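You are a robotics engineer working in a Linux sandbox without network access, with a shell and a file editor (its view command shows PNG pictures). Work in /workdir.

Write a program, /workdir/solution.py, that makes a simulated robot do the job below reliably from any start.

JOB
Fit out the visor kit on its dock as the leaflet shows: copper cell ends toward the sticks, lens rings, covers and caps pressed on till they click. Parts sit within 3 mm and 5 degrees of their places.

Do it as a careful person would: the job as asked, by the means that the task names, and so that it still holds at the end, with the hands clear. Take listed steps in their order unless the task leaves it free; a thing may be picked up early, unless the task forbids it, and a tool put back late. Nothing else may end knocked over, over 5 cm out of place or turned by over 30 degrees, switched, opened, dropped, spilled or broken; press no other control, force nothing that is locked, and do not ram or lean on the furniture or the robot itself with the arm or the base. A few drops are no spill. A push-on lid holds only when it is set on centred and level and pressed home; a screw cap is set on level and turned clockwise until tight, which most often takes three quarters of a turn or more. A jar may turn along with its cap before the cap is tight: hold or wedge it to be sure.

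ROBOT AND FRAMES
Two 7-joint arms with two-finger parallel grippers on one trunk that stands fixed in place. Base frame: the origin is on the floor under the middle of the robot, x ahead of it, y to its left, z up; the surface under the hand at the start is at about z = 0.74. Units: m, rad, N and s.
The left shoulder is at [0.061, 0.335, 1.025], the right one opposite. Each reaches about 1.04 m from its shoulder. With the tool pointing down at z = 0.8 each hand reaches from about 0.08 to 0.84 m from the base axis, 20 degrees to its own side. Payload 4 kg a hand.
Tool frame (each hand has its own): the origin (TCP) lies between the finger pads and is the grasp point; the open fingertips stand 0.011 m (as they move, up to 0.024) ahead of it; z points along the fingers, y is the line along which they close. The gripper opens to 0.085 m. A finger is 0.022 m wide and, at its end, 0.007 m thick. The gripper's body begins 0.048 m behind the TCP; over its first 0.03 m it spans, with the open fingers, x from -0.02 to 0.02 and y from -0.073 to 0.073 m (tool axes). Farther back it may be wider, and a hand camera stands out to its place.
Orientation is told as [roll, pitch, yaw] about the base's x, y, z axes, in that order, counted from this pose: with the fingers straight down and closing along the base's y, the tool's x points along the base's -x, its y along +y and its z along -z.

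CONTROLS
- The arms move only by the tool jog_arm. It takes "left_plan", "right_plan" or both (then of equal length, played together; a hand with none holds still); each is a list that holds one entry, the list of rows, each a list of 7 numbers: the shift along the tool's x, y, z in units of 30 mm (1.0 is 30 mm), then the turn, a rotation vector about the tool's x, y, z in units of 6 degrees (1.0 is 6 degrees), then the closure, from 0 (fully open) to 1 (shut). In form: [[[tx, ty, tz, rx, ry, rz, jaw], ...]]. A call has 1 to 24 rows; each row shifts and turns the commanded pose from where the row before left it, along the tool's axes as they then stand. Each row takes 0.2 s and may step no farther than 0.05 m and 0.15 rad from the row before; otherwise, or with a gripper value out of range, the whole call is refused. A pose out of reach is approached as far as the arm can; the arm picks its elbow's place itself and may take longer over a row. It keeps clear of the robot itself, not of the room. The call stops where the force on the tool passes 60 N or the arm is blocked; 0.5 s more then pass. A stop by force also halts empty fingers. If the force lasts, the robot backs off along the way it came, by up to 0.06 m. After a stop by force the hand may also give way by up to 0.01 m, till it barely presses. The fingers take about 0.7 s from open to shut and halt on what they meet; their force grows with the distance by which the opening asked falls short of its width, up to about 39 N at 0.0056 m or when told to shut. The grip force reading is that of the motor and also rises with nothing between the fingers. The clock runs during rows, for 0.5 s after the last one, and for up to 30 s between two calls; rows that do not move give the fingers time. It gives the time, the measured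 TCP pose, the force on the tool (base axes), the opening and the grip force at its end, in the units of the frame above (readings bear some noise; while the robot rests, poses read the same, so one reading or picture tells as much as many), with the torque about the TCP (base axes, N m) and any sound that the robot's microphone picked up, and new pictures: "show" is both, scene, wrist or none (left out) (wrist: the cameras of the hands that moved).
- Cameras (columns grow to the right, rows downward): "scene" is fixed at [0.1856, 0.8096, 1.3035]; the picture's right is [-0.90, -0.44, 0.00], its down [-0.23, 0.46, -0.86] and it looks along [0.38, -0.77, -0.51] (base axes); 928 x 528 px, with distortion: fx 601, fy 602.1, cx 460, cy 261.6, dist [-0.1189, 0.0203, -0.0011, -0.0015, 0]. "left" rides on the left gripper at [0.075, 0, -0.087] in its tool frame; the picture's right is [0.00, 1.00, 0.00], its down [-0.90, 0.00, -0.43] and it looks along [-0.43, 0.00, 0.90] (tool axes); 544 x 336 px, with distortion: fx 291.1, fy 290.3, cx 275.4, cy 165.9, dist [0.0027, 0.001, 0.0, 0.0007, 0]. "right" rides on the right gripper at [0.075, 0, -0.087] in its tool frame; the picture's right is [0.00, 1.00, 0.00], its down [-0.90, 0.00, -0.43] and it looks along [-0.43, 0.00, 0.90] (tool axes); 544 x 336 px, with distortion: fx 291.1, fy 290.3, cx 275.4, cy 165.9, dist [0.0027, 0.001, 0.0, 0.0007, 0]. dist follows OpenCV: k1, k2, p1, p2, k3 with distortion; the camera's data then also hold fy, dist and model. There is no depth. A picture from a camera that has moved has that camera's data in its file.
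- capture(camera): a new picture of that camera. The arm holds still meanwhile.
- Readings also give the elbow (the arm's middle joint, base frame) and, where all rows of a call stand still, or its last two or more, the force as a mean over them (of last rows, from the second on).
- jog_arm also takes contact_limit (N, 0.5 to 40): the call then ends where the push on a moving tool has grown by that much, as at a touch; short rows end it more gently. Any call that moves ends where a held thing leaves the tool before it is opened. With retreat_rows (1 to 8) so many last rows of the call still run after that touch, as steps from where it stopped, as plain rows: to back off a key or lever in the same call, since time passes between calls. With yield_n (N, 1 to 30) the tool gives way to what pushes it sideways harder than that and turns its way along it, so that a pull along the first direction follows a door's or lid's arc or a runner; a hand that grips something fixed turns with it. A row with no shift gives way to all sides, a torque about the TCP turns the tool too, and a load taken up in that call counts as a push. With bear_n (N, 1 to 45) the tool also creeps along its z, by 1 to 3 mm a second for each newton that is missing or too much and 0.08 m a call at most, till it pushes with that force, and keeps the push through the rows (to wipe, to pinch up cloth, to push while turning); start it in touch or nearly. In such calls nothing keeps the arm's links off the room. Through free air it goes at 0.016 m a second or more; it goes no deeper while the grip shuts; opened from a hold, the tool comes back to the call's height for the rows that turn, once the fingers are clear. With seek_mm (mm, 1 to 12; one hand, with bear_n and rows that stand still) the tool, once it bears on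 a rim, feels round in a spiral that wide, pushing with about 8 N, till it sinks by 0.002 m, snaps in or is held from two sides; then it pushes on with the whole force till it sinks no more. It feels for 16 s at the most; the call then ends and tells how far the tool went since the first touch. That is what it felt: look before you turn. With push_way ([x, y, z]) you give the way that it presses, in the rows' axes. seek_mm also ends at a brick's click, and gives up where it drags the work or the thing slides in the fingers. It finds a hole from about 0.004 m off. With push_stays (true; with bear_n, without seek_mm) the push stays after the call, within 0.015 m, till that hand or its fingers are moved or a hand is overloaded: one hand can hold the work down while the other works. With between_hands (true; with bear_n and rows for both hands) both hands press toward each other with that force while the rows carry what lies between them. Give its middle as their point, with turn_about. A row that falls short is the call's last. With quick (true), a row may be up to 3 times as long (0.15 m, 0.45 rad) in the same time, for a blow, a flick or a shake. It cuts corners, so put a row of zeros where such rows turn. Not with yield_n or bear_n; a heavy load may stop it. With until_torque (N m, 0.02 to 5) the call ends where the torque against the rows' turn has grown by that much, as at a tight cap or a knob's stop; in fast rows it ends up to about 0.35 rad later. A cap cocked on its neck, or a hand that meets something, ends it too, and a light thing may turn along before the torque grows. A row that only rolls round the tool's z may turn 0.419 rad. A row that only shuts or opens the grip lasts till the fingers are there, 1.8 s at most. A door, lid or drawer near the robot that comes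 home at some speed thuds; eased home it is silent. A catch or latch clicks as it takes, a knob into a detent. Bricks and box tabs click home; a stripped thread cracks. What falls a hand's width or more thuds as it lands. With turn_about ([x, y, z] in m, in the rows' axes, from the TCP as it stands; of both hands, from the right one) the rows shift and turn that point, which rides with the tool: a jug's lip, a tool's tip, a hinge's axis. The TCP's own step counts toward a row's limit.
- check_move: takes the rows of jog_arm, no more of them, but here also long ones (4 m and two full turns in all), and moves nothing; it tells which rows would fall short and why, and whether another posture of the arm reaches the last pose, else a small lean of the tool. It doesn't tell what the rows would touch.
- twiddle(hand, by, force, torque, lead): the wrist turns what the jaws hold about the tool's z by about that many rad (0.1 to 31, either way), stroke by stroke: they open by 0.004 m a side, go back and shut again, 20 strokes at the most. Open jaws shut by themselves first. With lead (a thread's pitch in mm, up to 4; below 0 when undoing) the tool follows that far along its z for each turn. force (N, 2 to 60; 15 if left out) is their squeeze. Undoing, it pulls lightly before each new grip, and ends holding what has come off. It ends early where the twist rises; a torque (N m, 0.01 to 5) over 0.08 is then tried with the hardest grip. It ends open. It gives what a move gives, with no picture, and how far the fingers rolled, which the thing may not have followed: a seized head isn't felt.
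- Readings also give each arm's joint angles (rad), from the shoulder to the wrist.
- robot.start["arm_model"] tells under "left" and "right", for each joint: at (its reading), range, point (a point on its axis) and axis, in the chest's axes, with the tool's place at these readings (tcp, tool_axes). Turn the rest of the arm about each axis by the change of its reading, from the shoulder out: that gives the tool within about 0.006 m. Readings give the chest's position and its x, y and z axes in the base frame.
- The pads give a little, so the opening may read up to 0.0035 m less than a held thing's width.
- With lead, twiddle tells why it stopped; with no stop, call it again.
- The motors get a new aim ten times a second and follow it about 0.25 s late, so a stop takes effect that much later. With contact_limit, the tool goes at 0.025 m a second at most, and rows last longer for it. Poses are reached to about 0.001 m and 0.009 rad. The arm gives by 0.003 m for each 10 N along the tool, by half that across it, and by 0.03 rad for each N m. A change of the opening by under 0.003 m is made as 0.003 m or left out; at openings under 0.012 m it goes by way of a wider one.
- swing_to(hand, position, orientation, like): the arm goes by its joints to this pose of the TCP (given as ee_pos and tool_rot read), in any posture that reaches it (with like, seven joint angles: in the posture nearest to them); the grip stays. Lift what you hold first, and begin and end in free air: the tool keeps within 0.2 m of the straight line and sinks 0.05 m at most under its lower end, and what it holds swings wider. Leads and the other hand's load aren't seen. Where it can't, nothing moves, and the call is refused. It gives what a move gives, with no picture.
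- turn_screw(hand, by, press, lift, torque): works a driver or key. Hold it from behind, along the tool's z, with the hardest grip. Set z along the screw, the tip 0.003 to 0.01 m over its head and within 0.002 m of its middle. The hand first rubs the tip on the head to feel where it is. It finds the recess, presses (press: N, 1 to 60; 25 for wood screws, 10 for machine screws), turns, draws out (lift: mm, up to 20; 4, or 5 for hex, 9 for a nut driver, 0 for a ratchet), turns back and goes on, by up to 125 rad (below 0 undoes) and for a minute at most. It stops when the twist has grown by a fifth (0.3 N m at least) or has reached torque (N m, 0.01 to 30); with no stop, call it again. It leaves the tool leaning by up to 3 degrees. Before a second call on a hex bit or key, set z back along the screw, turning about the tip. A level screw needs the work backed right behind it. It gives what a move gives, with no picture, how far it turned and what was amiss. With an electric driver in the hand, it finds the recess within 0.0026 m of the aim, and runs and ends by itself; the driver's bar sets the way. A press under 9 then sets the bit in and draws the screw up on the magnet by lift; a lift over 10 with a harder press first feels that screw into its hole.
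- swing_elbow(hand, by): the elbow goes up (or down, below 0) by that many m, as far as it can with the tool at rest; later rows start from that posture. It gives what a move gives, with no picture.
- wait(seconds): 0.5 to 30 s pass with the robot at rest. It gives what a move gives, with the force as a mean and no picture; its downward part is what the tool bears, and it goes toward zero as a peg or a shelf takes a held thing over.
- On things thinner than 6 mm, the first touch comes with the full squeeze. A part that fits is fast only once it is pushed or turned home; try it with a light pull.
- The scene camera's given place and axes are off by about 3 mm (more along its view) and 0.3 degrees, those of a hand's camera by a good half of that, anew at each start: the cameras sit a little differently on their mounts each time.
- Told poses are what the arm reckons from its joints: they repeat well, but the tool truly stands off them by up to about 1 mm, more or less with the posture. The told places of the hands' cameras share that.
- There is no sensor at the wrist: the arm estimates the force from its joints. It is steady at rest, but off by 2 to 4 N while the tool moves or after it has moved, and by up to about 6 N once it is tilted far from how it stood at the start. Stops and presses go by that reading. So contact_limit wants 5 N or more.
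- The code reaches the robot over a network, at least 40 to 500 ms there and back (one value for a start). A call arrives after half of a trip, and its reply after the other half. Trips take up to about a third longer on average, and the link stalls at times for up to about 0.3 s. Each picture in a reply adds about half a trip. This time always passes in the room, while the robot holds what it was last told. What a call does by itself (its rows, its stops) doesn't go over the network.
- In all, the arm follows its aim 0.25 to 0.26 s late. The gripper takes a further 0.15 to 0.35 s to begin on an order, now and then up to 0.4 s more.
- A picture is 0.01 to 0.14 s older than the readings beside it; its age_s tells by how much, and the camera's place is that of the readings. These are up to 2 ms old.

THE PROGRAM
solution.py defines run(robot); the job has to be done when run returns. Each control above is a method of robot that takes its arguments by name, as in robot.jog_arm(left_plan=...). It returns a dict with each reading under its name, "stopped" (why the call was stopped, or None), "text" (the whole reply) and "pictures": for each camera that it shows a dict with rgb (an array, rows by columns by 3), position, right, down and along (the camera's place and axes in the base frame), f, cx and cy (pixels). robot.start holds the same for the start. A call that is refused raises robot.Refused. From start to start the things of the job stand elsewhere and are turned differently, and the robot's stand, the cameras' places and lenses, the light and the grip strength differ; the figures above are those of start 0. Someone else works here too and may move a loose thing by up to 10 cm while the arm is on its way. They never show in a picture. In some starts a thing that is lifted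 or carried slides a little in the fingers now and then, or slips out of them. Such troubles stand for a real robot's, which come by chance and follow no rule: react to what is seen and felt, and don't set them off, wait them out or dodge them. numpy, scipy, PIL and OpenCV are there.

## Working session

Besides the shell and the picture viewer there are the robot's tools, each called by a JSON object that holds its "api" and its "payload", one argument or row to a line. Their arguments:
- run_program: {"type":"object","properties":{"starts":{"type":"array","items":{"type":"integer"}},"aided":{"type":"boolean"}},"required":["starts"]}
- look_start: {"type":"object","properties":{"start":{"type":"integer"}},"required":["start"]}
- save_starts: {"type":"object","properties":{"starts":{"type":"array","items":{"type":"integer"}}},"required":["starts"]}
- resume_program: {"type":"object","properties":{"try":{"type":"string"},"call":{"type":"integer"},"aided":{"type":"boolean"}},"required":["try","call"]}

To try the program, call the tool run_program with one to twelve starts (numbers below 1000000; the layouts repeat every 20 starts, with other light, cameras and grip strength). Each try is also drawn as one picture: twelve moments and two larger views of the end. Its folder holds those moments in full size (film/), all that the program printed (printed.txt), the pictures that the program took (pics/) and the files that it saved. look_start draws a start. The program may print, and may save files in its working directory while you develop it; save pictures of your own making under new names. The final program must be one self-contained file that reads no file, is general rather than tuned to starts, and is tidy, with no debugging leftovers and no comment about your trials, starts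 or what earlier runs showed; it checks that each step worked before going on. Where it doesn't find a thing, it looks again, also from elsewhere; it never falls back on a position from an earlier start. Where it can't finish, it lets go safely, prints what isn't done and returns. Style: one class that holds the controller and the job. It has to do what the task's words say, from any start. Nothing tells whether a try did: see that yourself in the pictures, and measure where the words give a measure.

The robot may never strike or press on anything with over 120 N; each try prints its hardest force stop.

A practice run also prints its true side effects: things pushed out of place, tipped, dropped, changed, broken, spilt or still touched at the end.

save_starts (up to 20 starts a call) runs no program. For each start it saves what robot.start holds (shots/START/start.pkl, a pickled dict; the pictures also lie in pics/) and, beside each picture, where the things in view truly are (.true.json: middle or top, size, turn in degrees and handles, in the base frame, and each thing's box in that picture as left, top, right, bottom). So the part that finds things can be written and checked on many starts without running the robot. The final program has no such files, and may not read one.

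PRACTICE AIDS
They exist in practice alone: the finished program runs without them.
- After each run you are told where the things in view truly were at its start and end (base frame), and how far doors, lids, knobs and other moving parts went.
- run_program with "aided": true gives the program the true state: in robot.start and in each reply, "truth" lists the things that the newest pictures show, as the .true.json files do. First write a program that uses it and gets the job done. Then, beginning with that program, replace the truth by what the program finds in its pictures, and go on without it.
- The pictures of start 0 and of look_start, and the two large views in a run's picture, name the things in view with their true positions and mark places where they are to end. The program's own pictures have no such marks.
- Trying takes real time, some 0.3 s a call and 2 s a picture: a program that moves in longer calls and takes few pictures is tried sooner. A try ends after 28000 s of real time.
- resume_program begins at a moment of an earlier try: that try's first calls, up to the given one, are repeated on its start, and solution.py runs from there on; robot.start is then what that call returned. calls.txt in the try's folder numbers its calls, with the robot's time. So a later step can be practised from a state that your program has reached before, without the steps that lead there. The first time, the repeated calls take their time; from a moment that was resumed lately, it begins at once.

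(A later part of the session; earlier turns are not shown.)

{"api": "run_program", "payload": {
  "starts": [0,1,2,3,6,8,10,12,15,18,19,4],
  "aided": true
}}

```text
start 0: the program ran to its end; ended at 147 s after 92 calls; force stops 0; side effects: none; picture: runs/008_start0/film.png
truly, at the start (base frame, m): charging dock middle [0.526, 0.032, 0.76], turned -89.0 degrees; trial visor middle [0.732, 0.127, 0.777], turned -90.0 degrees; face pad middle [0.732, -0.088, 0.762], turned -90.0 degrees; power pack middle [0.591, -0.323, 0.773], turned 146.0 degrees; control wand middle [0.565, 0.244, 0.764], turned -94.0 degrees; battery cell middle [0.554, 0.32, 0.756], turned -100.0 degrees; control wand middle [0.565, -0.2, 0.764], turned -86.0 degrees; battery cell middle [0.726, -0.423, 0.747], turned -89.0 degrees; blue lens ring middle [0.685, -0.228, 0.756], turned -90.0 degrees; cell cover middle [0.498, 0.387, 0.751], turned 115.0 degrees; stick cap middle [0.774, 0.299, 0.756], turned 82.0 degrees; red lens ring middle [0.696, 0.394, 0.755], turned -79.0 degrees; cell cover middle [0.536, -0.321, 0.755], turned -154.0 degrees; stick cap middle [0.784, -0.21, 0.756], turned 20.0 degrees; visor kit board middle [0.64, 0.022, 0.75], turned -90.0 degrees
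truly, at the end (base frame, m): charging dock middle [0.526, 0.032, 0.76], turned -89.0 degrees; trial visor middle [0.732, 0.127, 0.777], turned -90.0 degrees; face pad middle [0.732, -0.088, 0.762], turned -90.0 degrees; power pack middle [0.591, -0.323, 0.773], turned 146.0 degrees; control wand middle [0.565, 0.244, 0.764], turned -94.0 degrees; battery cell middle [0.554, 0.32, 0.756], turned -100.0 degrees; control wand middle [0.565, -0.2, 0.764], turned -86.0 degrees; cell cover middle [0.498, 0.387, 0.751], turned 115.0 degrees; stick cap middle [0.774, 0.299, 0.756], turned 82.0 degrees; red lens ring middle [0.739, 0.45, 0.747], turned -99.0 degrees; cell cover middle [0.536, -0.321, 0.755], turned -154.0 degrees; stick cap middle [0.784, -0.21, 0.756], turned 20.0 degrees

start 1: the program ran to its end; ended at 132 s after 93 calls; force stops 0; side effects: none; picture: runs/008_start1/film.png
truly, at the start (base frame, m): charging dock middle [0.627, -0.036, 0.761], turned -89.0 degrees; trial visor middle [0.786, 0.071, 0.777], turned -89.0 degrees; face pad middle [0.788, -0.144, 0.762], turned -89.0 degrees; power pack middle [0.743, -0.35, 0.773], turned 154.0 degrees; control wand middle [0.618, 0.186, 0.764], turned -93.0 degrees; battery cell middle [0.751, 0.22, 0.756], turned -131.0 degrees; control wand middle [0.622, -0.258, 0.764], turned -85.0 degrees; battery cell middle [0.632, -0.395, 0.756], turned -177.0 degrees; blue lens ring middle [0.742, -0.285, 0.756], turned -89.0 degrees; cell cover middle [0.539, 0.331, 0.752], turned 96.0 degrees; stick cap middle [0.81, 0.202, 0.756], turned -1.0 degrees; red lens ring middle [0.792, 0.317, 0.756], turned 163.0 degrees; cell cover middle [0.57, -0.409, 0.754], turned 27.0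 degrees; stick cap middle [0.646, -0.318, 0.756], turned 68.0 degrees
truly, at the end (base frame, m): charging dock middle [0.627, -0.036, 0.761], turned -89.0 degrees; trial visor middle [0.786, 0.071, 0.777], turned -89.0 degrees; face pad middle [0.788, -0.144, 0.762], turned -89.0 degrees; power pack middle [0.743, -0.35, 0.773], turned 154.0 degrees; control wand middle [0.618, 0.186, 0.764], turned -93.0 degrees; battery cell middle [0.751, 0.22, 0.756], turned -131.0 degrees; control wand middle [0.622, -0.258, 0.764], turned -85.0 degrees; battery cell middle [0.632, -0.395, 0.756], turned -177.0 degrees; blue lens ring middle [0.742, -0.285, 0.756], turned -89.0 degrees; cell cover middle [0.539, 0.331, 0.752], turned 96.0 degrees; stick cap middle [0.81, 0.202, 0.756], turned -1.0 degrees; red lens ring middle [0.792, 0.317, 0.756], turned 163.0 degrees; cell cover middle [0.57, -0.409, 0.754], turned 27.0 degrees; stick cap middle [0.646, -0.318, 0.756], turned 68.0 degrees

start 2: the program ran to its end; ended at 130 s after 92 calls; force stops 0; side effects: none; picture: runs/008_start2/film.png
truly, at the start (base frame, m): charging dock middle [0.491, 0.009, 0.759], turned -176.0 degrees; trial visor middle [0.741, 0.143, 0.777], turned -91.0 degrees; face pad middle [0.739, -0.072, 0.762], turned -91.0 degrees; power pack middle [0.793, -0.303, 0.773], turned -112.0 degrees; control wand middle [0.516, 0.299, 0.764], turned -45.0 degrees; battery cell middle [0.465, 0.162, 0.747], turned -138.0 degrees; control wand middle [0.57, -0.182, 0.764], turned -87.0 degrees; battery cell middle [0.724, -0.343, 0.753], turned -3.0 degrees; blue lens ring middle [0.69, -0.212, 0.756], turned -91.0 degrees; cell cover middle [0.57, 0.401, 0.755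], turned 91.0 degrees; stick cap middle [0.799, 0.399, 0.756], turned 41.0 degrees; red lens ring middle [0.763, 0.324, 0.756], turned -126.0 degrees; cell cover middle [0.511, -0.304, 0.755], turned -177.0 degrees; stick cap middle [0.5, -0.125, 0.756], turned -135.0 degrees; visor kit board middle [0.648, 0.039, 0.75], turned -91.0 degrees
truly, at the end (base frame, m): charging dock middle [0.491, 0.009, 0.759], turned -176.0 degrees; trial visor middle [0.741, 0.143, 0.777], turned -91.0 degrees; face pad middle [0.739, -0.072, 0.762], turned -91.0 degrees; power pack middle [0.793, -0.303, 0.773], turned -112.0 degrees; control wand middle [0.516, 0.299, 0.764], turned -45.0 degrees; battery cell middle [0.465, 0.162, 0.747], turned -138.0 degrees; control wand middle [0.57, -0.182, 0.764], turned -87.0 degrees; battery cell middle [0.724, -0.343, 0.753], turned -3.0 degrees; blue lens ring middle [0.69, -0.212, 0.756], turned -91.0 degrees; cell cover middle [0.57, 0.401, 0.755], turned 91.0 degrees; stick cap middle [0.799, 0.399, 0.756], turned 41.0 degrees; red lens ring middle [0.763, 0.324, 0.756], turned -126.0 degrees; cell cover middle [0.511, -0.304, 0.755], turned -177.0 degrees; stick cap middle [0.5, -0.125, 0.756], turned -135.0 degrees

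start 3: the program ran to its end; ended at 135 s after 92 calls; force stops 0; side effects: none; picture: runs/008_start3/film.png
truly, at the start (base frame, m): charging dock middle [0.572, -0.028, 0.761], turned -90.0 degrees; trial visor middle [0.732, 0.077, 0.777], turned -90.0 degrees; face pad middle [0.743, -0.148, 0.762], turned 100.0 degrees; power pack middle [0.612, -0.32, 0.773], turned -16.0 degrees; control wand middle [0.565, 0.194, 0.764], turned -94.0 degrees; battery cell middle [0.759, 0.257, 0.756], turned -74.0 degrees; control wand middle [0.495, -0.318, 0.764], turned 93.0 degrees; battery cell middle [0.643, -0.395, 0.756], turned 136.0 degrees; blue lens ring middle [0.747, -0.385, 0.756], turned 74.0 degrees; cell cover middle [0.508, 0.262, 0.755], turned 102.0 degrees; stick cap middle [0.608, 0.351, 0.747], turned -158.0 degrees; red lens ring middle [0.769, 0.344, 0.755], turned 55.0 degrees; cell cover middle [0.496, -0.406, 0.751], turned -86.0 degrees; stick cap middle [0.703, -0.272, 0.756], turned -70.0 degrees; visor kit board middle [0.64, -0.028, 0.75], turned -90.0 degrees; visor kit leaflet middle [0.915, -0.028, 0.873], turned -90.0 degrees
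truly, at the end (base frame, m): charging dock middle [0.572, -0.028, 0.761], turned -90.0 degrees; trial visor middle [0.732, 0.077, 0.777], turned -90.0 degrees; face pad middle [0.743, -0.148, 0.762], turned 100.0 degrees; power pack middle [0.612, -0.32, 0.773], turned -16.0 degrees; control wand middle [0.565, 0.194, 0.764], turned -94.0 degrees; battery cell middle [0.759, 0.257, 0.756], turned -74.0 degrees; control wand middle [0.495, -0.318, 0.764], turned 93.0 degrees; blue lens ring middle [0.747, -0.385, 0.756], turned 74.0 degrees; cell cover middle [0.508, 0.262, 0.755], turned 102.0 degrees; stick cap middle [0.608, 0.351, 0.747], turned -158.0 degrees; red lens ring middle [0.769, 0.344, 0.755], turned 55.0 degrees; cell cover middle [0.496, -0.406, 0.751], turned -86.0 degrees; stick cap middle [0.703, -0.272, 0.756], turned -70.0 degrees

start 6: the program ran to its end; ended at 126 s after 87 calls; force stops 0; side effects: none; picture: runs/008_start6/film.png
truly, at the start (base frame, m): charging dock middle [0.494, 0.094, 0.759], turned 7.0 degrees; trial visor middle [0.732, 0.127, 0.777], turned -90.0 degrees; face pad middle [0.732, -0.088, 0.762], turned -90.0 degrees; power pack middle [0.692, -0.256, 0.773], turned 27.0 degrees; control wand middle [0.542, 0.271, 0.764], turned -174.0 degrees; battery cell middle [0.696, 0.386, 0.756], turned -106.0 degrees; control wand middle [0.569, -0.102, 0.764], turned 70.0 degrees; battery cell middle [0.623, -0.198, 0.756], turned 35.0 degrees; blue lens ring middle [0.7, -0.355, 0.754], turned 78.0 degrees; cell cover middle [0.512, 0.398, 0.754], turned -39.0 degrees; stick cap middle [0.584, -0.03, 0.756], turned -124.0 degrees; red lens ring middle [0.626, 0.283, 0.756], turned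 41.0 degrees; cell cover middle [0.519, -0.352, 0.754], turned -143.0 degrees; stick cap middle [0.519, -0.194, 0.756], turned -167.0 degrees; visor kit board middle [0.64, 0.022, 0.75], turned -90.0 degrees
truly, at the end (base frame, m): charging dock middle [0.494, 0.094, 0.759], turned 7.0 degrees; trial visor middle [0.732, 0.127, 0.777], turned -90.0 degrees; face pad middle [0.732, -0.088, 0.762], turned -90.0 degrees; power pack middle [0.692, -0.256, 0.773], turned 27.0 degrees; control wand middle [0.542, 0.271, 0.764], turned -174.0 degrees; battery cell middle [0.696, 0.386, 0.756], turned -106.0 degrees; control wand middle [0.569, -0.102, 0.764], turned 70.0 degrees; blue lens ring middle [0.7, -0.355, 0.754], turned 78.0 degrees; cell cover middle [0.512, 0.398, 0.754], turned -39.0 degrees; stick cap middle [0.584, -0.03, 0.756], turned -124.0 degrees; red lens ring middle [0.626, 0.283, 0.756], turned 41.0 degrees; cell cover middle [0.519, -0.352, 0.754], turned -143.0 degrees

start 8: the program ran to its end; ended at 109 s after 92 calls; force stops 0; side effects: none; picture: runs/008_start8/film.png
truly, at the start (base frame, m): charging dock middle [0.561, -0.017, 0.761], turned -89.0 degrees; trial visor middle [0.72, 0.09, 0.777], turned -89.0 degrees; face pad middle [0.722, -0.125, 0.762], turned -89.0 degrees; power pack middle [0.789, -0.426, 0.75], turned -153.0 degrees; control wand middle [0.509, 0.201, 0.764], turned -88.0 degrees; battery cell middle [0.514, 0.336, 0.756], turned -116.0 degrees; control wand middle [0.6, -0.242, 0.764], turned -90.0 degrees; battery cell middle [0.636, -0.296, 0.756], turned -82.0 degrees; blue lens ring middle [0.709, -0.317, 0.756], turned -11.0 degrees; cell cover middle [0.729, 0.344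, 0.755], turned -144.0 degrees; stick cap middle [0.623, 0.227, 0.756], turned 104.0 degrees; red lens ring middle [0.727, 0.246, 0.756], turned -64.0 degrees; cell cover middle [0.542, -0.292, 0.755], turned -88.0 degrees; stick cap middle [0.608, -0.34, 0.756], turned 6.0 degrees; visor kit board middle [0.629, -0.016, 0.75], turned -89.0 degrees
truly, at the end (base frame, m): charging dock middle [0.561, -0.017, 0.761], turned -89.0 degrees; trial visor middle [0.72, 0.09, 0.777], turned -89.0 degrees; face pad middle [0.722, -0.125, 0.762], turned -89.0 degrees; power pack middle [0.789, -0.426, 0.75], turned -153.0 degrees; control wand middle [0.509, 0.201, 0.764], turned -88.0 degrees; battery cell middle [0.514, 0.336, 0.756], turned -116.0 degrees; control wand middle [0.6, -0.242, 0.764], turned -90.0 degrees; blue lens ring middle [0.709, -0.317, 0.756], turned -11.0 degrees; cell cover middle [0.729, 0.344, 0.755], turned -144.0 degrees; stick cap middle [0.623, 0.227, 0.756], turned 104.0 degrees; red lens ring middle [0.727, 0.246, 0.756], turned -64.0 degrees; cell cover middle [0.542, -0.292, 0.755], turned -88.0 degrees

start 10: the program ran to its end; ended at 126 s after 92 calls; force stops 0; side effects: none; picture: runs/008_start10/film.png
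truly, at the start (base frame, m): charging dock middle [0.572, 0.022, 0.761], turned -90.0 degrees; trial visor middle [0.72, 0.118, 0.777], turned -88.0 degrees; face pad middle [0.732, -0.088, 0.762], turned -90.0 degrees; power pack middle [0.715, -0.288, 0.773], turned -20.0 degrees; control wand middle [0.565, 0.244, 0.764], turned -94.0 degrees; battery cell middle [0.558, 0.425, 0.747], turned -34.0 degrees; control wand middle [0.565, -0.2, 0.764], turned -86.0 degrees; battery cell middle [0.708, -0.226, 0.756], turned 56.0 degrees; blue lens ring middle [0.539, -0.334, 0.756], turned -2.0 degrees; cell cover middle [0.508, 0.396, 0.751], turned 121.0 degrees; stick cap middle [0.765, 0.259, 0.756], turned 175.0 degrees; red lens ring middle [0.754, 0.32, 0.756], turned 42.0 degrees; cell cover middle [0.629, -0.358, 0.752], turned 80.0 degrees; stick cap middle [0.801, -0.298, 0.749], turned -94.0 degrees; visor kit board middle [0.64, 0.022, 0.75], turned -90.0 degrees
truly, at the end (base frame, m): charging dock middle [0.572, 0.022, 0.761], turned -90.0 degrees; trial visor middle [0.72, 0.118, 0.777], turned -88.0 degrees; face pad middle [0.732, -0.088, 0.762], turned -90.0 degrees; power pack middle [0.715, -0.288, 0.773], turned -20.0 degrees; control wand middle [0.565, 0.244, 0.764], turned -94.0 degrees; battery cell middle [0.558, 0.425, 0.747], turned -34.0 degrees; control wand middle [0.565, -0.2, 0.764], turned -86.0 degrees; battery cell middle [0.708, -0.226, 0.756], turned 56.0 degrees; blue lens ring middle [0.539, -0.334, 0.756], turned -2.0 degrees; cell cover middle [0.508, 0.396, 0.751], turned 121.0 degrees; stick cap middle [0.765, 0.259, 0.756], turned 175.0 degrees; red lens ring middle [0.754, 0.32, 0.756], turned 42.0 degrees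; cell cover middle [0.629, -0.358, 0.752], turned 80.0 degrees; stick cap middle [0.801, -0.298, 0.749], turned -94.0 degrees

start 12: the program ran to its end; ended at 135 s after 94 calls; force stops 0; side effects: none; picture: runs/008_start12/film.png
truly, at the start (base frame, m): charging dock middle [0.487, -0.055, 0.759], turned 175.0 degrees; trial visor middle [0.687, 0.128, 0.777], turned -11.0 degrees; face pad middle [0.732, -0.088, 0.762], turned -90.0 degrees; power pack middle [0.785, -0.268, 0.773], turned -55.0 degrees; control wand middle [0.511, 0.153, 0.764], turned -137.0 degrees; battery cell middle [0.614, 0.37, 0.756], turned 84.0 degrees; control wand middle [0.565, -0.2, 0.764], turned -86.0 degrees; battery cell middle [0.62, -0.303, 0.761], turned 90.0 degrees; blue lens ring middle [0.688, -0.253, 0.756], turned -178.0 degrees; cell cover middle [0.482, 0.332, 0.752], turned 0.0 degrees; stick cap middle [0.717, 0.253, 0.756], turned 81.0 degrees; red lens ring middle [0.796, 0.314, 0.754], turned 100.0 degrees; cell cover middle [0.498, -0.349, 0.753], turned -4.0 degrees; stick cap middle [0.752, -0.343, 0.756], turned 117.0 degrees; visor kit board middle [0.64, 0.022, 0.75], turned -90.0 degrees
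truly, at the end (base frame, m): charging dock middle [0.487, -0.055, 0.759], turned 175.0 degrees; trial visor middle [0.687, 0.128, 0.777], turned -11.0 degrees; face pad middle [0.732, -0.088, 0.762], turned -90.0 degrees; power pack middle [0.785, -0.268, 0.773], turned -55.0 degrees; control wand middle [0.511, 0.153, 0.764], turned -137.0 degrees; battery cell middle [0.614, 0.37, 0.756], turned 84.0 degrees; control wand middle [0.565, -0.2, 0.764], turned -86.0 degrees; battery cell middle [0.62, -0.303, 0.761], turned 90.0 degrees; blue lens ring middle [0.688, -0.253, 0.756], turned -178.0 degrees; cell cover middle [0.482, 0.332, 0.752], turned 0.0 degrees; stick cap middle [0.717, 0.253, 0.756], turned 81.0 degrees; red lens ring middle [0.796, 0.314, 0.754], turned 100.0 degrees; cell cover middle [0.498, -0.349, 0.753], turned -4.0 degrees; stick cap middle [0.752, -0.343, 0.756], turned 117.0 degrees

start 15: the program ran to its end; ended at 120 s after 94 calls; force stops 0; side effects: none; picture: runs/008_start15/film.png
truly, at the start (base frame, m): charging dock middle [0.493, -0.037, 0.759], turned 83.0 degrees; trial visor middle [0.732, 0.077, 0.777], turned -90.0 degrees; face pad middle [0.732, -0.138, 0.762], turned -90.0 degrees; power pack middle [0.768, -0.261, 0.773], turned -10.0 degrees; control wand middle [0.565, 0.194, 0.764], turned -94.0 degrees; battery cell middle [0.699, 0.347, 0.755], turned -2.0 degrees; control wand middle [0.503, -0.267, 0.764], turned -89.0 degrees; battery cell middle [0.622, -0.421, 0.747], turned -100.0 degrees; blue lens ring middle [0.685, -0.278, 0.756], turned -90.0 degrees; cell cover middle [0.531, 0.34, 0.755], turned 162.0 degrees; stick cap middle [0.777, 0.299, 0.756], turned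 -72.0 degrees; red lens ring middle [0.686, 0.23, 0.756], turned -118.0 degrees; cell cover middle [0.519, -0.337, 0.755], turned -57.0 degrees; stick cap middle [0.781, -0.379, 0.756], turned 25.0 degrees; visor kit board middle [0.64, -0.028, 0.75], turned -90.0 degrees
truly, at the end (base frame, m): charging dock middle [0.493, -0.037, 0.759], turned 83.0 degrees; trial visor middle [0.732, 0.077, 0.777], turned -90.0 degrees; face pad middle [0.732, -0.138, 0.762], turned -90.0 degrees; power pack middle [0.768, -0.261, 0.773], turned -10.0 degrees; control wand middle [0.565, 0.194, 0.764], turned -94.0 degrees; battery cell middle [0.699, 0.347, 0.755], turned -2.0 degrees; control wand middle [0.503, -0.267, 0.764], turned -89.0 degrees; battery cell middle [0.622, -0.421, 0.747], turned -100.0 degrees; blue lens ring middle [0.685, -0.278, 0.756], turned -90.0 degrees; cell cover middle [0.531, 0.34, 0.755], turned 162.0 degrees; stick cap middle [0.777, 0.299, 0.756], turned -72.0 degrees; red lens ring middle [0.686, 0.23, 0.756], turned -118.0 degrees; cell cover middle [0.519, -0.337, 0.755], turned -57.0 degrees; stick cap middle [0.781, -0.379, 0.756], turned 25.0 degrees

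start 18: the program ran to its end; ended at 138 s after 97 calls; force stops 0; side effects: none; picture: runs/008_start18/film.png
truly, at the start (base frame, m): charging dock middle [0.572, 0.122, 0.761], turned -90.0 degrees; trial visor middle [0.732, 0.227, 0.777], turned -90.0 degrees; face pad middle [0.732, 0.012, 0.762], turned -90.0 degrees; power pack middle [0.612, -0.247, 0.773], turned 21.0 degrees; control wand middle [0.539, 0.373, 0.764], turned -118.0 degrees; battery cell middle [0.648, 0.48, 0.756], turned 57.0 degrees; control wand middle [0.565, -0.1, 0.764], turned -86.0 degrees; battery cell middle [0.682, -0.178, 0.756], turned 34.0 degrees; blue lens ring middle [0.782, -0.16, 0.756], turned 143.0 degrees; cell cover middle [0.552, 0.501, 0.753], turned -119.0 degrees; stick cap middle [0.735, 0.349, 0.756], turned -118.0 degrees; red lens ring middle [0.775, 0.437, 0.756], turned 104.0 degrees; cell cover middle [0.482, -0.218, 0.752], turned 7.0 degrees; stick cap middle [0.75, -0.26, 0.749], turned -180.0 degrees; visor kit board middle [0.64, 0.122, 0.75], turned -90.0 degrees
truly, at the end (base frame, m): charging dock middle [0.572, 0.122, 0.761], turned -90.0 degrees; trial visor middle [0.732, 0.227, 0.777], turned -90.0 degrees; face pad middle [0.732, 0.012, 0.762], turned -90.0 degrees; power pack middle [0.612, -0.247, 0.773], turned 21.0 degrees; control wand middle [0.539, 0.373, 0.764], turned -118.0 degrees; battery cell middle [0.648, 0.48, 0.756], turned 57.0 degrees; control wand middle [0.624, -0.115, 0.764], turned -86.0 degrees; battery cell middle [0.682, -0.178, 0.756], turned 34.0 degrees; blue lens ring middle [0.782, -0.16, 0.756], turned 143.0 degrees; cell cover middle [0.552, 0.501, 0.753], turned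 -119.0 degrees; stick cap middle [0.735, 0.349, 0.756], turned -118.0 degrees; red lens ring middle [0.775, 0.437, 0.756], turned 104.0 degrees; cell cover middle [0.482, -0.218, 0.752], turned 7.0 degrees; stick cap middle [0.75, -0.26, 0.749], turned -180.0 degrees; visor kit board middle [0.64, 0.122, 0.75], turned -90.0 degrees

start 19: the program ran to its end; ended at 131 s after 92 calls; force stops 0; side effects: none; picture: runs/008_start19/film.png
truly, at the start (base frame, m): charging dock middle [0.54, -0.004, 0.759], turned -163.0 degrees; trial visor middle [0.782, 0.127, 0.777], turned -90.0 degrees; face pad middle [0.782, -0.088, 0.762], turned -90.0 degrees; power pack middle [0.764, -0.345, 0.773], turned 44.0 degrees; control wand middle [0.608, 0.201, 0.764], turned -109.0 degrees; battery cell middle [0.544, 0.291, 0.756], turned -26.0 degrees; control wand middle [0.615, -0.2, 0.764], turned -86.0 degrees; battery cell middle [0.542, -0.322, 0.756], turned 52.0 degrees; blue lens ring middle [0.735, -0.228, 0.756], turned -90.0 degrees; cell cover middle [0.75, 0.278, 0.755], turned 169.0 degrees; stick cap middle [0.64, 0.297, 0.756], turned 8.0 degrees; red lens ring middle [0.845, 0.325, 0.754], turned -62.0 degrees; cell cover middle [0.615, -0.357, 0.751], turned -92.0 degrees; stick cap middle [0.831, -0.315, 0.756], turned -148.0 degrees; visor kit board middle [0.69, 0.022, 0.75], turned -90.0 degrees
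truly, at the end (base frame, m): charging dock middle [0.54, -0.004, 0.759], turned -163.0 degrees; trial visor middle [0.782, 0.127, 0.777], turned -90.0 degrees; face pad middle [0.782, -0.088, 0.762], turned -90.0 degrees; power pack middle [0.764, -0.345, 0.773], turned 44.0 degrees; control wand middle [0.608, 0.201, 0.764], turned -109.0 degrees; battery cell middle [0.544, 0.291, 0.756], turned -26.0 degrees; control wand middle [0.615, -0.2, 0.764], turned -86.0 degrees; battery cell middle [0.542, -0.322, 0.756], turned 52.0 degrees; blue lens ring middle [0.735, -0.228, 0.756], turned -90.0 degrees; cell cover middle [0.75, 0.278, 0.755], turned 169.0 degrees; stick cap middle [0.64, 0.297, 0.756], turned 8.0 degrees; red lens ring middle [0.845, 0.325, 0.754], turned -62.0 degrees; cell cover middle [0.615, -0.357, 0.751], turned -92.0 degrees; stick cap middle [0.831, -0.315, 0.756], turned -148.0 degrees

start 4: the program ran to its end; ended at 160 s after 93 calls; force stops 0; side effects: none; picture: runs/008_start4/film.png
truly, at the start (base frame, m): charging dock middle [0.623, -0.008, 0.761], turned -91.0 degrees; trial visor middle [0.785, 0.094, 0.777], turned -91.0 degrees; face pad middle [0.781, -0.121, 0.762], turned -91.0 degrees; power pack middle [0.718, -0.333, 0.773], turned 94.0 degrees; control wand middle [0.606, 0.217, 0.764], turned -93.0 degrees; battery cell middle [0.759, 0.308, 0.756], turned -103.0 degrees; control wand middle [0.537, -0.209, 0.765], turned 89.0 degrees; battery cell middle [0.625, -0.367, 0.756], turned 150.0 degrees; blue lens ring middle [0.731, -0.26, 0.756], turned -91.0 degrees; cell cover middle [0.594, 0.338, 0.755], turned 59.0 degrees; stick cap middle [0.842, 0.222, 0.756], turned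 174.0 degrees; red lens ring middle [0.848, 0.346, 0.753], turned 105.0 degrees; cell cover middle [0.538, -0.3, 0.755], turned 3.0 degrees; stick cap middle [0.776, -0.377, 0.756], turned -102.0 degrees; visor kit board middle [0.691, -0.01, 0.75], turned -91.0 degrees
truly, at the end (base frame, m): charging dock middle [0.623, -0.008, 0.761], turned -91.0 degrees; trial visor middle [0.785, 0.094, 0.777], turned -91.0 degrees; face pad middle [0.781, -0.121, 0.762], turned -91.0 degrees; power pack middle [0.718, -0.333, 0.773], turned 94.0 degrees; control wand middle [0.606, 0.217, 0.764], turned -93.0 degrees; battery cell middle [0.759, 0.308, 0.756], turned -103.0 degrees; control wand middle [0.537, -0.209, 0.765], turned 89.0 degrees; battery cell middle [0.625, -0.367, 0.756], turned 150.0 degrees; blue lens ring middle [0.731, -0.26, 0.756], turned -91.0 degrees; cell cover middle [0.594, 0.338, 0.755], turned 59.0 degrees; stick cap middle [0.842, 0.222, 0.756], turned 174.0 degrees; red lens ring middle [0.848, 0.346, 0.753], turned 105.0 degrees; cell cover middle [0.538, -0.3, 0.755], turned 3.0 degrees; stick cap middle [0.776, -0.377, 0.756], turned -102.0 degrees
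```

```bash
cd /workdir; ls runs; du -sh runs; df -h . | tail -1
```

```text
002_start12
003_start0
004_start0
005_start11
006_start11
007_start16
007_start5
008_start0
008_start1
008_start10
008_start12
008_start15
008_start18
008_start19
008_start2
008_start3
008_start4
008_start6
008_start8
590M	runs
/dev/vda        252G  2.0G   80G   3% /
```

```bash
cd /workdir; ls; cat cam.py vw.py
```

```text
ba.py
cam.py
collect.py
kin.py
pics
runs
shots
solution.py
start0
tab.py
v
vw.py
x1.py
import numpy as np, cv2, json, pickle
def proj(c,P):
    P=np.asarray(P,float)-np.array(c['position'])
    x=P@np.array(c['right']);y=P@np.array(c['down']);z=P@np.array(c['along'])
    x=x/z;y=y/z;k1,k2,p1,p2,k3=c['dist'];r2=x*x+y*y
    d=1+k1*r2+k2*r2*r2
    return np.stack([c['f']*(x*d+2*p1*x*y+p2*(r2+2*x*x))+c['cx'],c['fy']*(y*d+p1*(r2+2*y*y)+2*p2*x*y)+c['cy']],-1)
def start(s): return pickle.load(open(f'/workdir/shots/{s}/start.pkl','rb'))
def truth(s):
    seen={}
    for c in ['scene','left','right']:
        for t in json.load(open(f'/workdir/shots/{s}/pics/000_{c}.true.json'))['things']:
            seen[(t['name'],tuple(t['centre']))]=t
    return list(seen.values())
import cv2,numpy as np
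def grid(ims,name,cols=3):
    ims=list(ims)
    H=max(i.shape[0] for i in ims);W=max(i.shape[1] for i in ims)
    ims=[np.pad(i,((0,H-i.shape[0]),(0,W-i.shape[1]),(0,0))) for i in ims]
    while len(ims)%cols: ims.append(ims[0]*0)
    cv2.imwrite(name,np.vstack([np.hstack(ims[i:i+cols]) for i in range(0,len(ims),cols)]))
def crop(rgb,x,y,w,h,f,txt='',g=1.0):
    im=cv2.getRectSubPix(np.ascontiguousarray(rgb[:,:,::-1]),(w,h),(float(int(x))+0.5*(w%2==0),float(int(y))+0.5*(h%2==0)))
    im=(255*(im/255.)**g).astype(np.uint8)
    return cv2.putText(cv2.resize(im,None,fx=f,fy=f,interpolation=cv2.INTER_CUBIC),str(txt),(5,20),0,0.6,(0,255,255),2)
from cam import proj
from scipy.spatial.transform import Rotation as Rot
def toolT(st,h):
    T=np.eye(4);T[:3,:3]=Rot.from_euler('xyz',st[h+'_tool_rot']).as_matrix()@np.diag([-1,1,-1]);T[:3,3]=st[h+'_ee_pos'];return T
def ortho(c,o,ex,ey,xr,yr,ppm=8,step=10,g=0.7,txt=''):
    xs=np.arange(xr[0]*ppm,xr[1]*ppm)/ppm;ys=np.arange(yr[0]*ppm,yr[1]*ppm)/ppm
    u,v=np.meshgrid(xs,ys)
    m=proj(c,np.array(o)+u[...,None]*np.array(ex)/1000+v[...,None]*np.array(ey)/1000).astype(np.float32)
    im=cv2.remap(np.ascontiguousarray(c['rgb'][:,:,::-1]),m[...,0],m[...,1],cv2.INTER_CUBIC)
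    im=(255*(im/255.)**g).astype(np.uint8);ov=im.copy()
    for x in range(-300,300,step):
        if xr[0]<=x<xr[1]: cv2.line(ov,(int((x-xr[0])*ppm),0),(int((x-xr[0])*ppm),9999),(0,255,255),1);cv2.putText(im,str(x),(int((x-xr[0])*ppm)+2,12),0,0.4,(0,0,255),1)
        if yr[0]<=x<yr[1]: cv2.line(ov,(0,int((x-yr[0])*ppm)),(9999,int((x-yr[0])*ppm)),(0,255,255),1);cv2.putText(im,str(x),(2,int((x-yr[0])*ppm)-2),0,0.4,(0,0,255),1)
    return cv2.addWeighted(im,0.75,ov,0.25,0)
```

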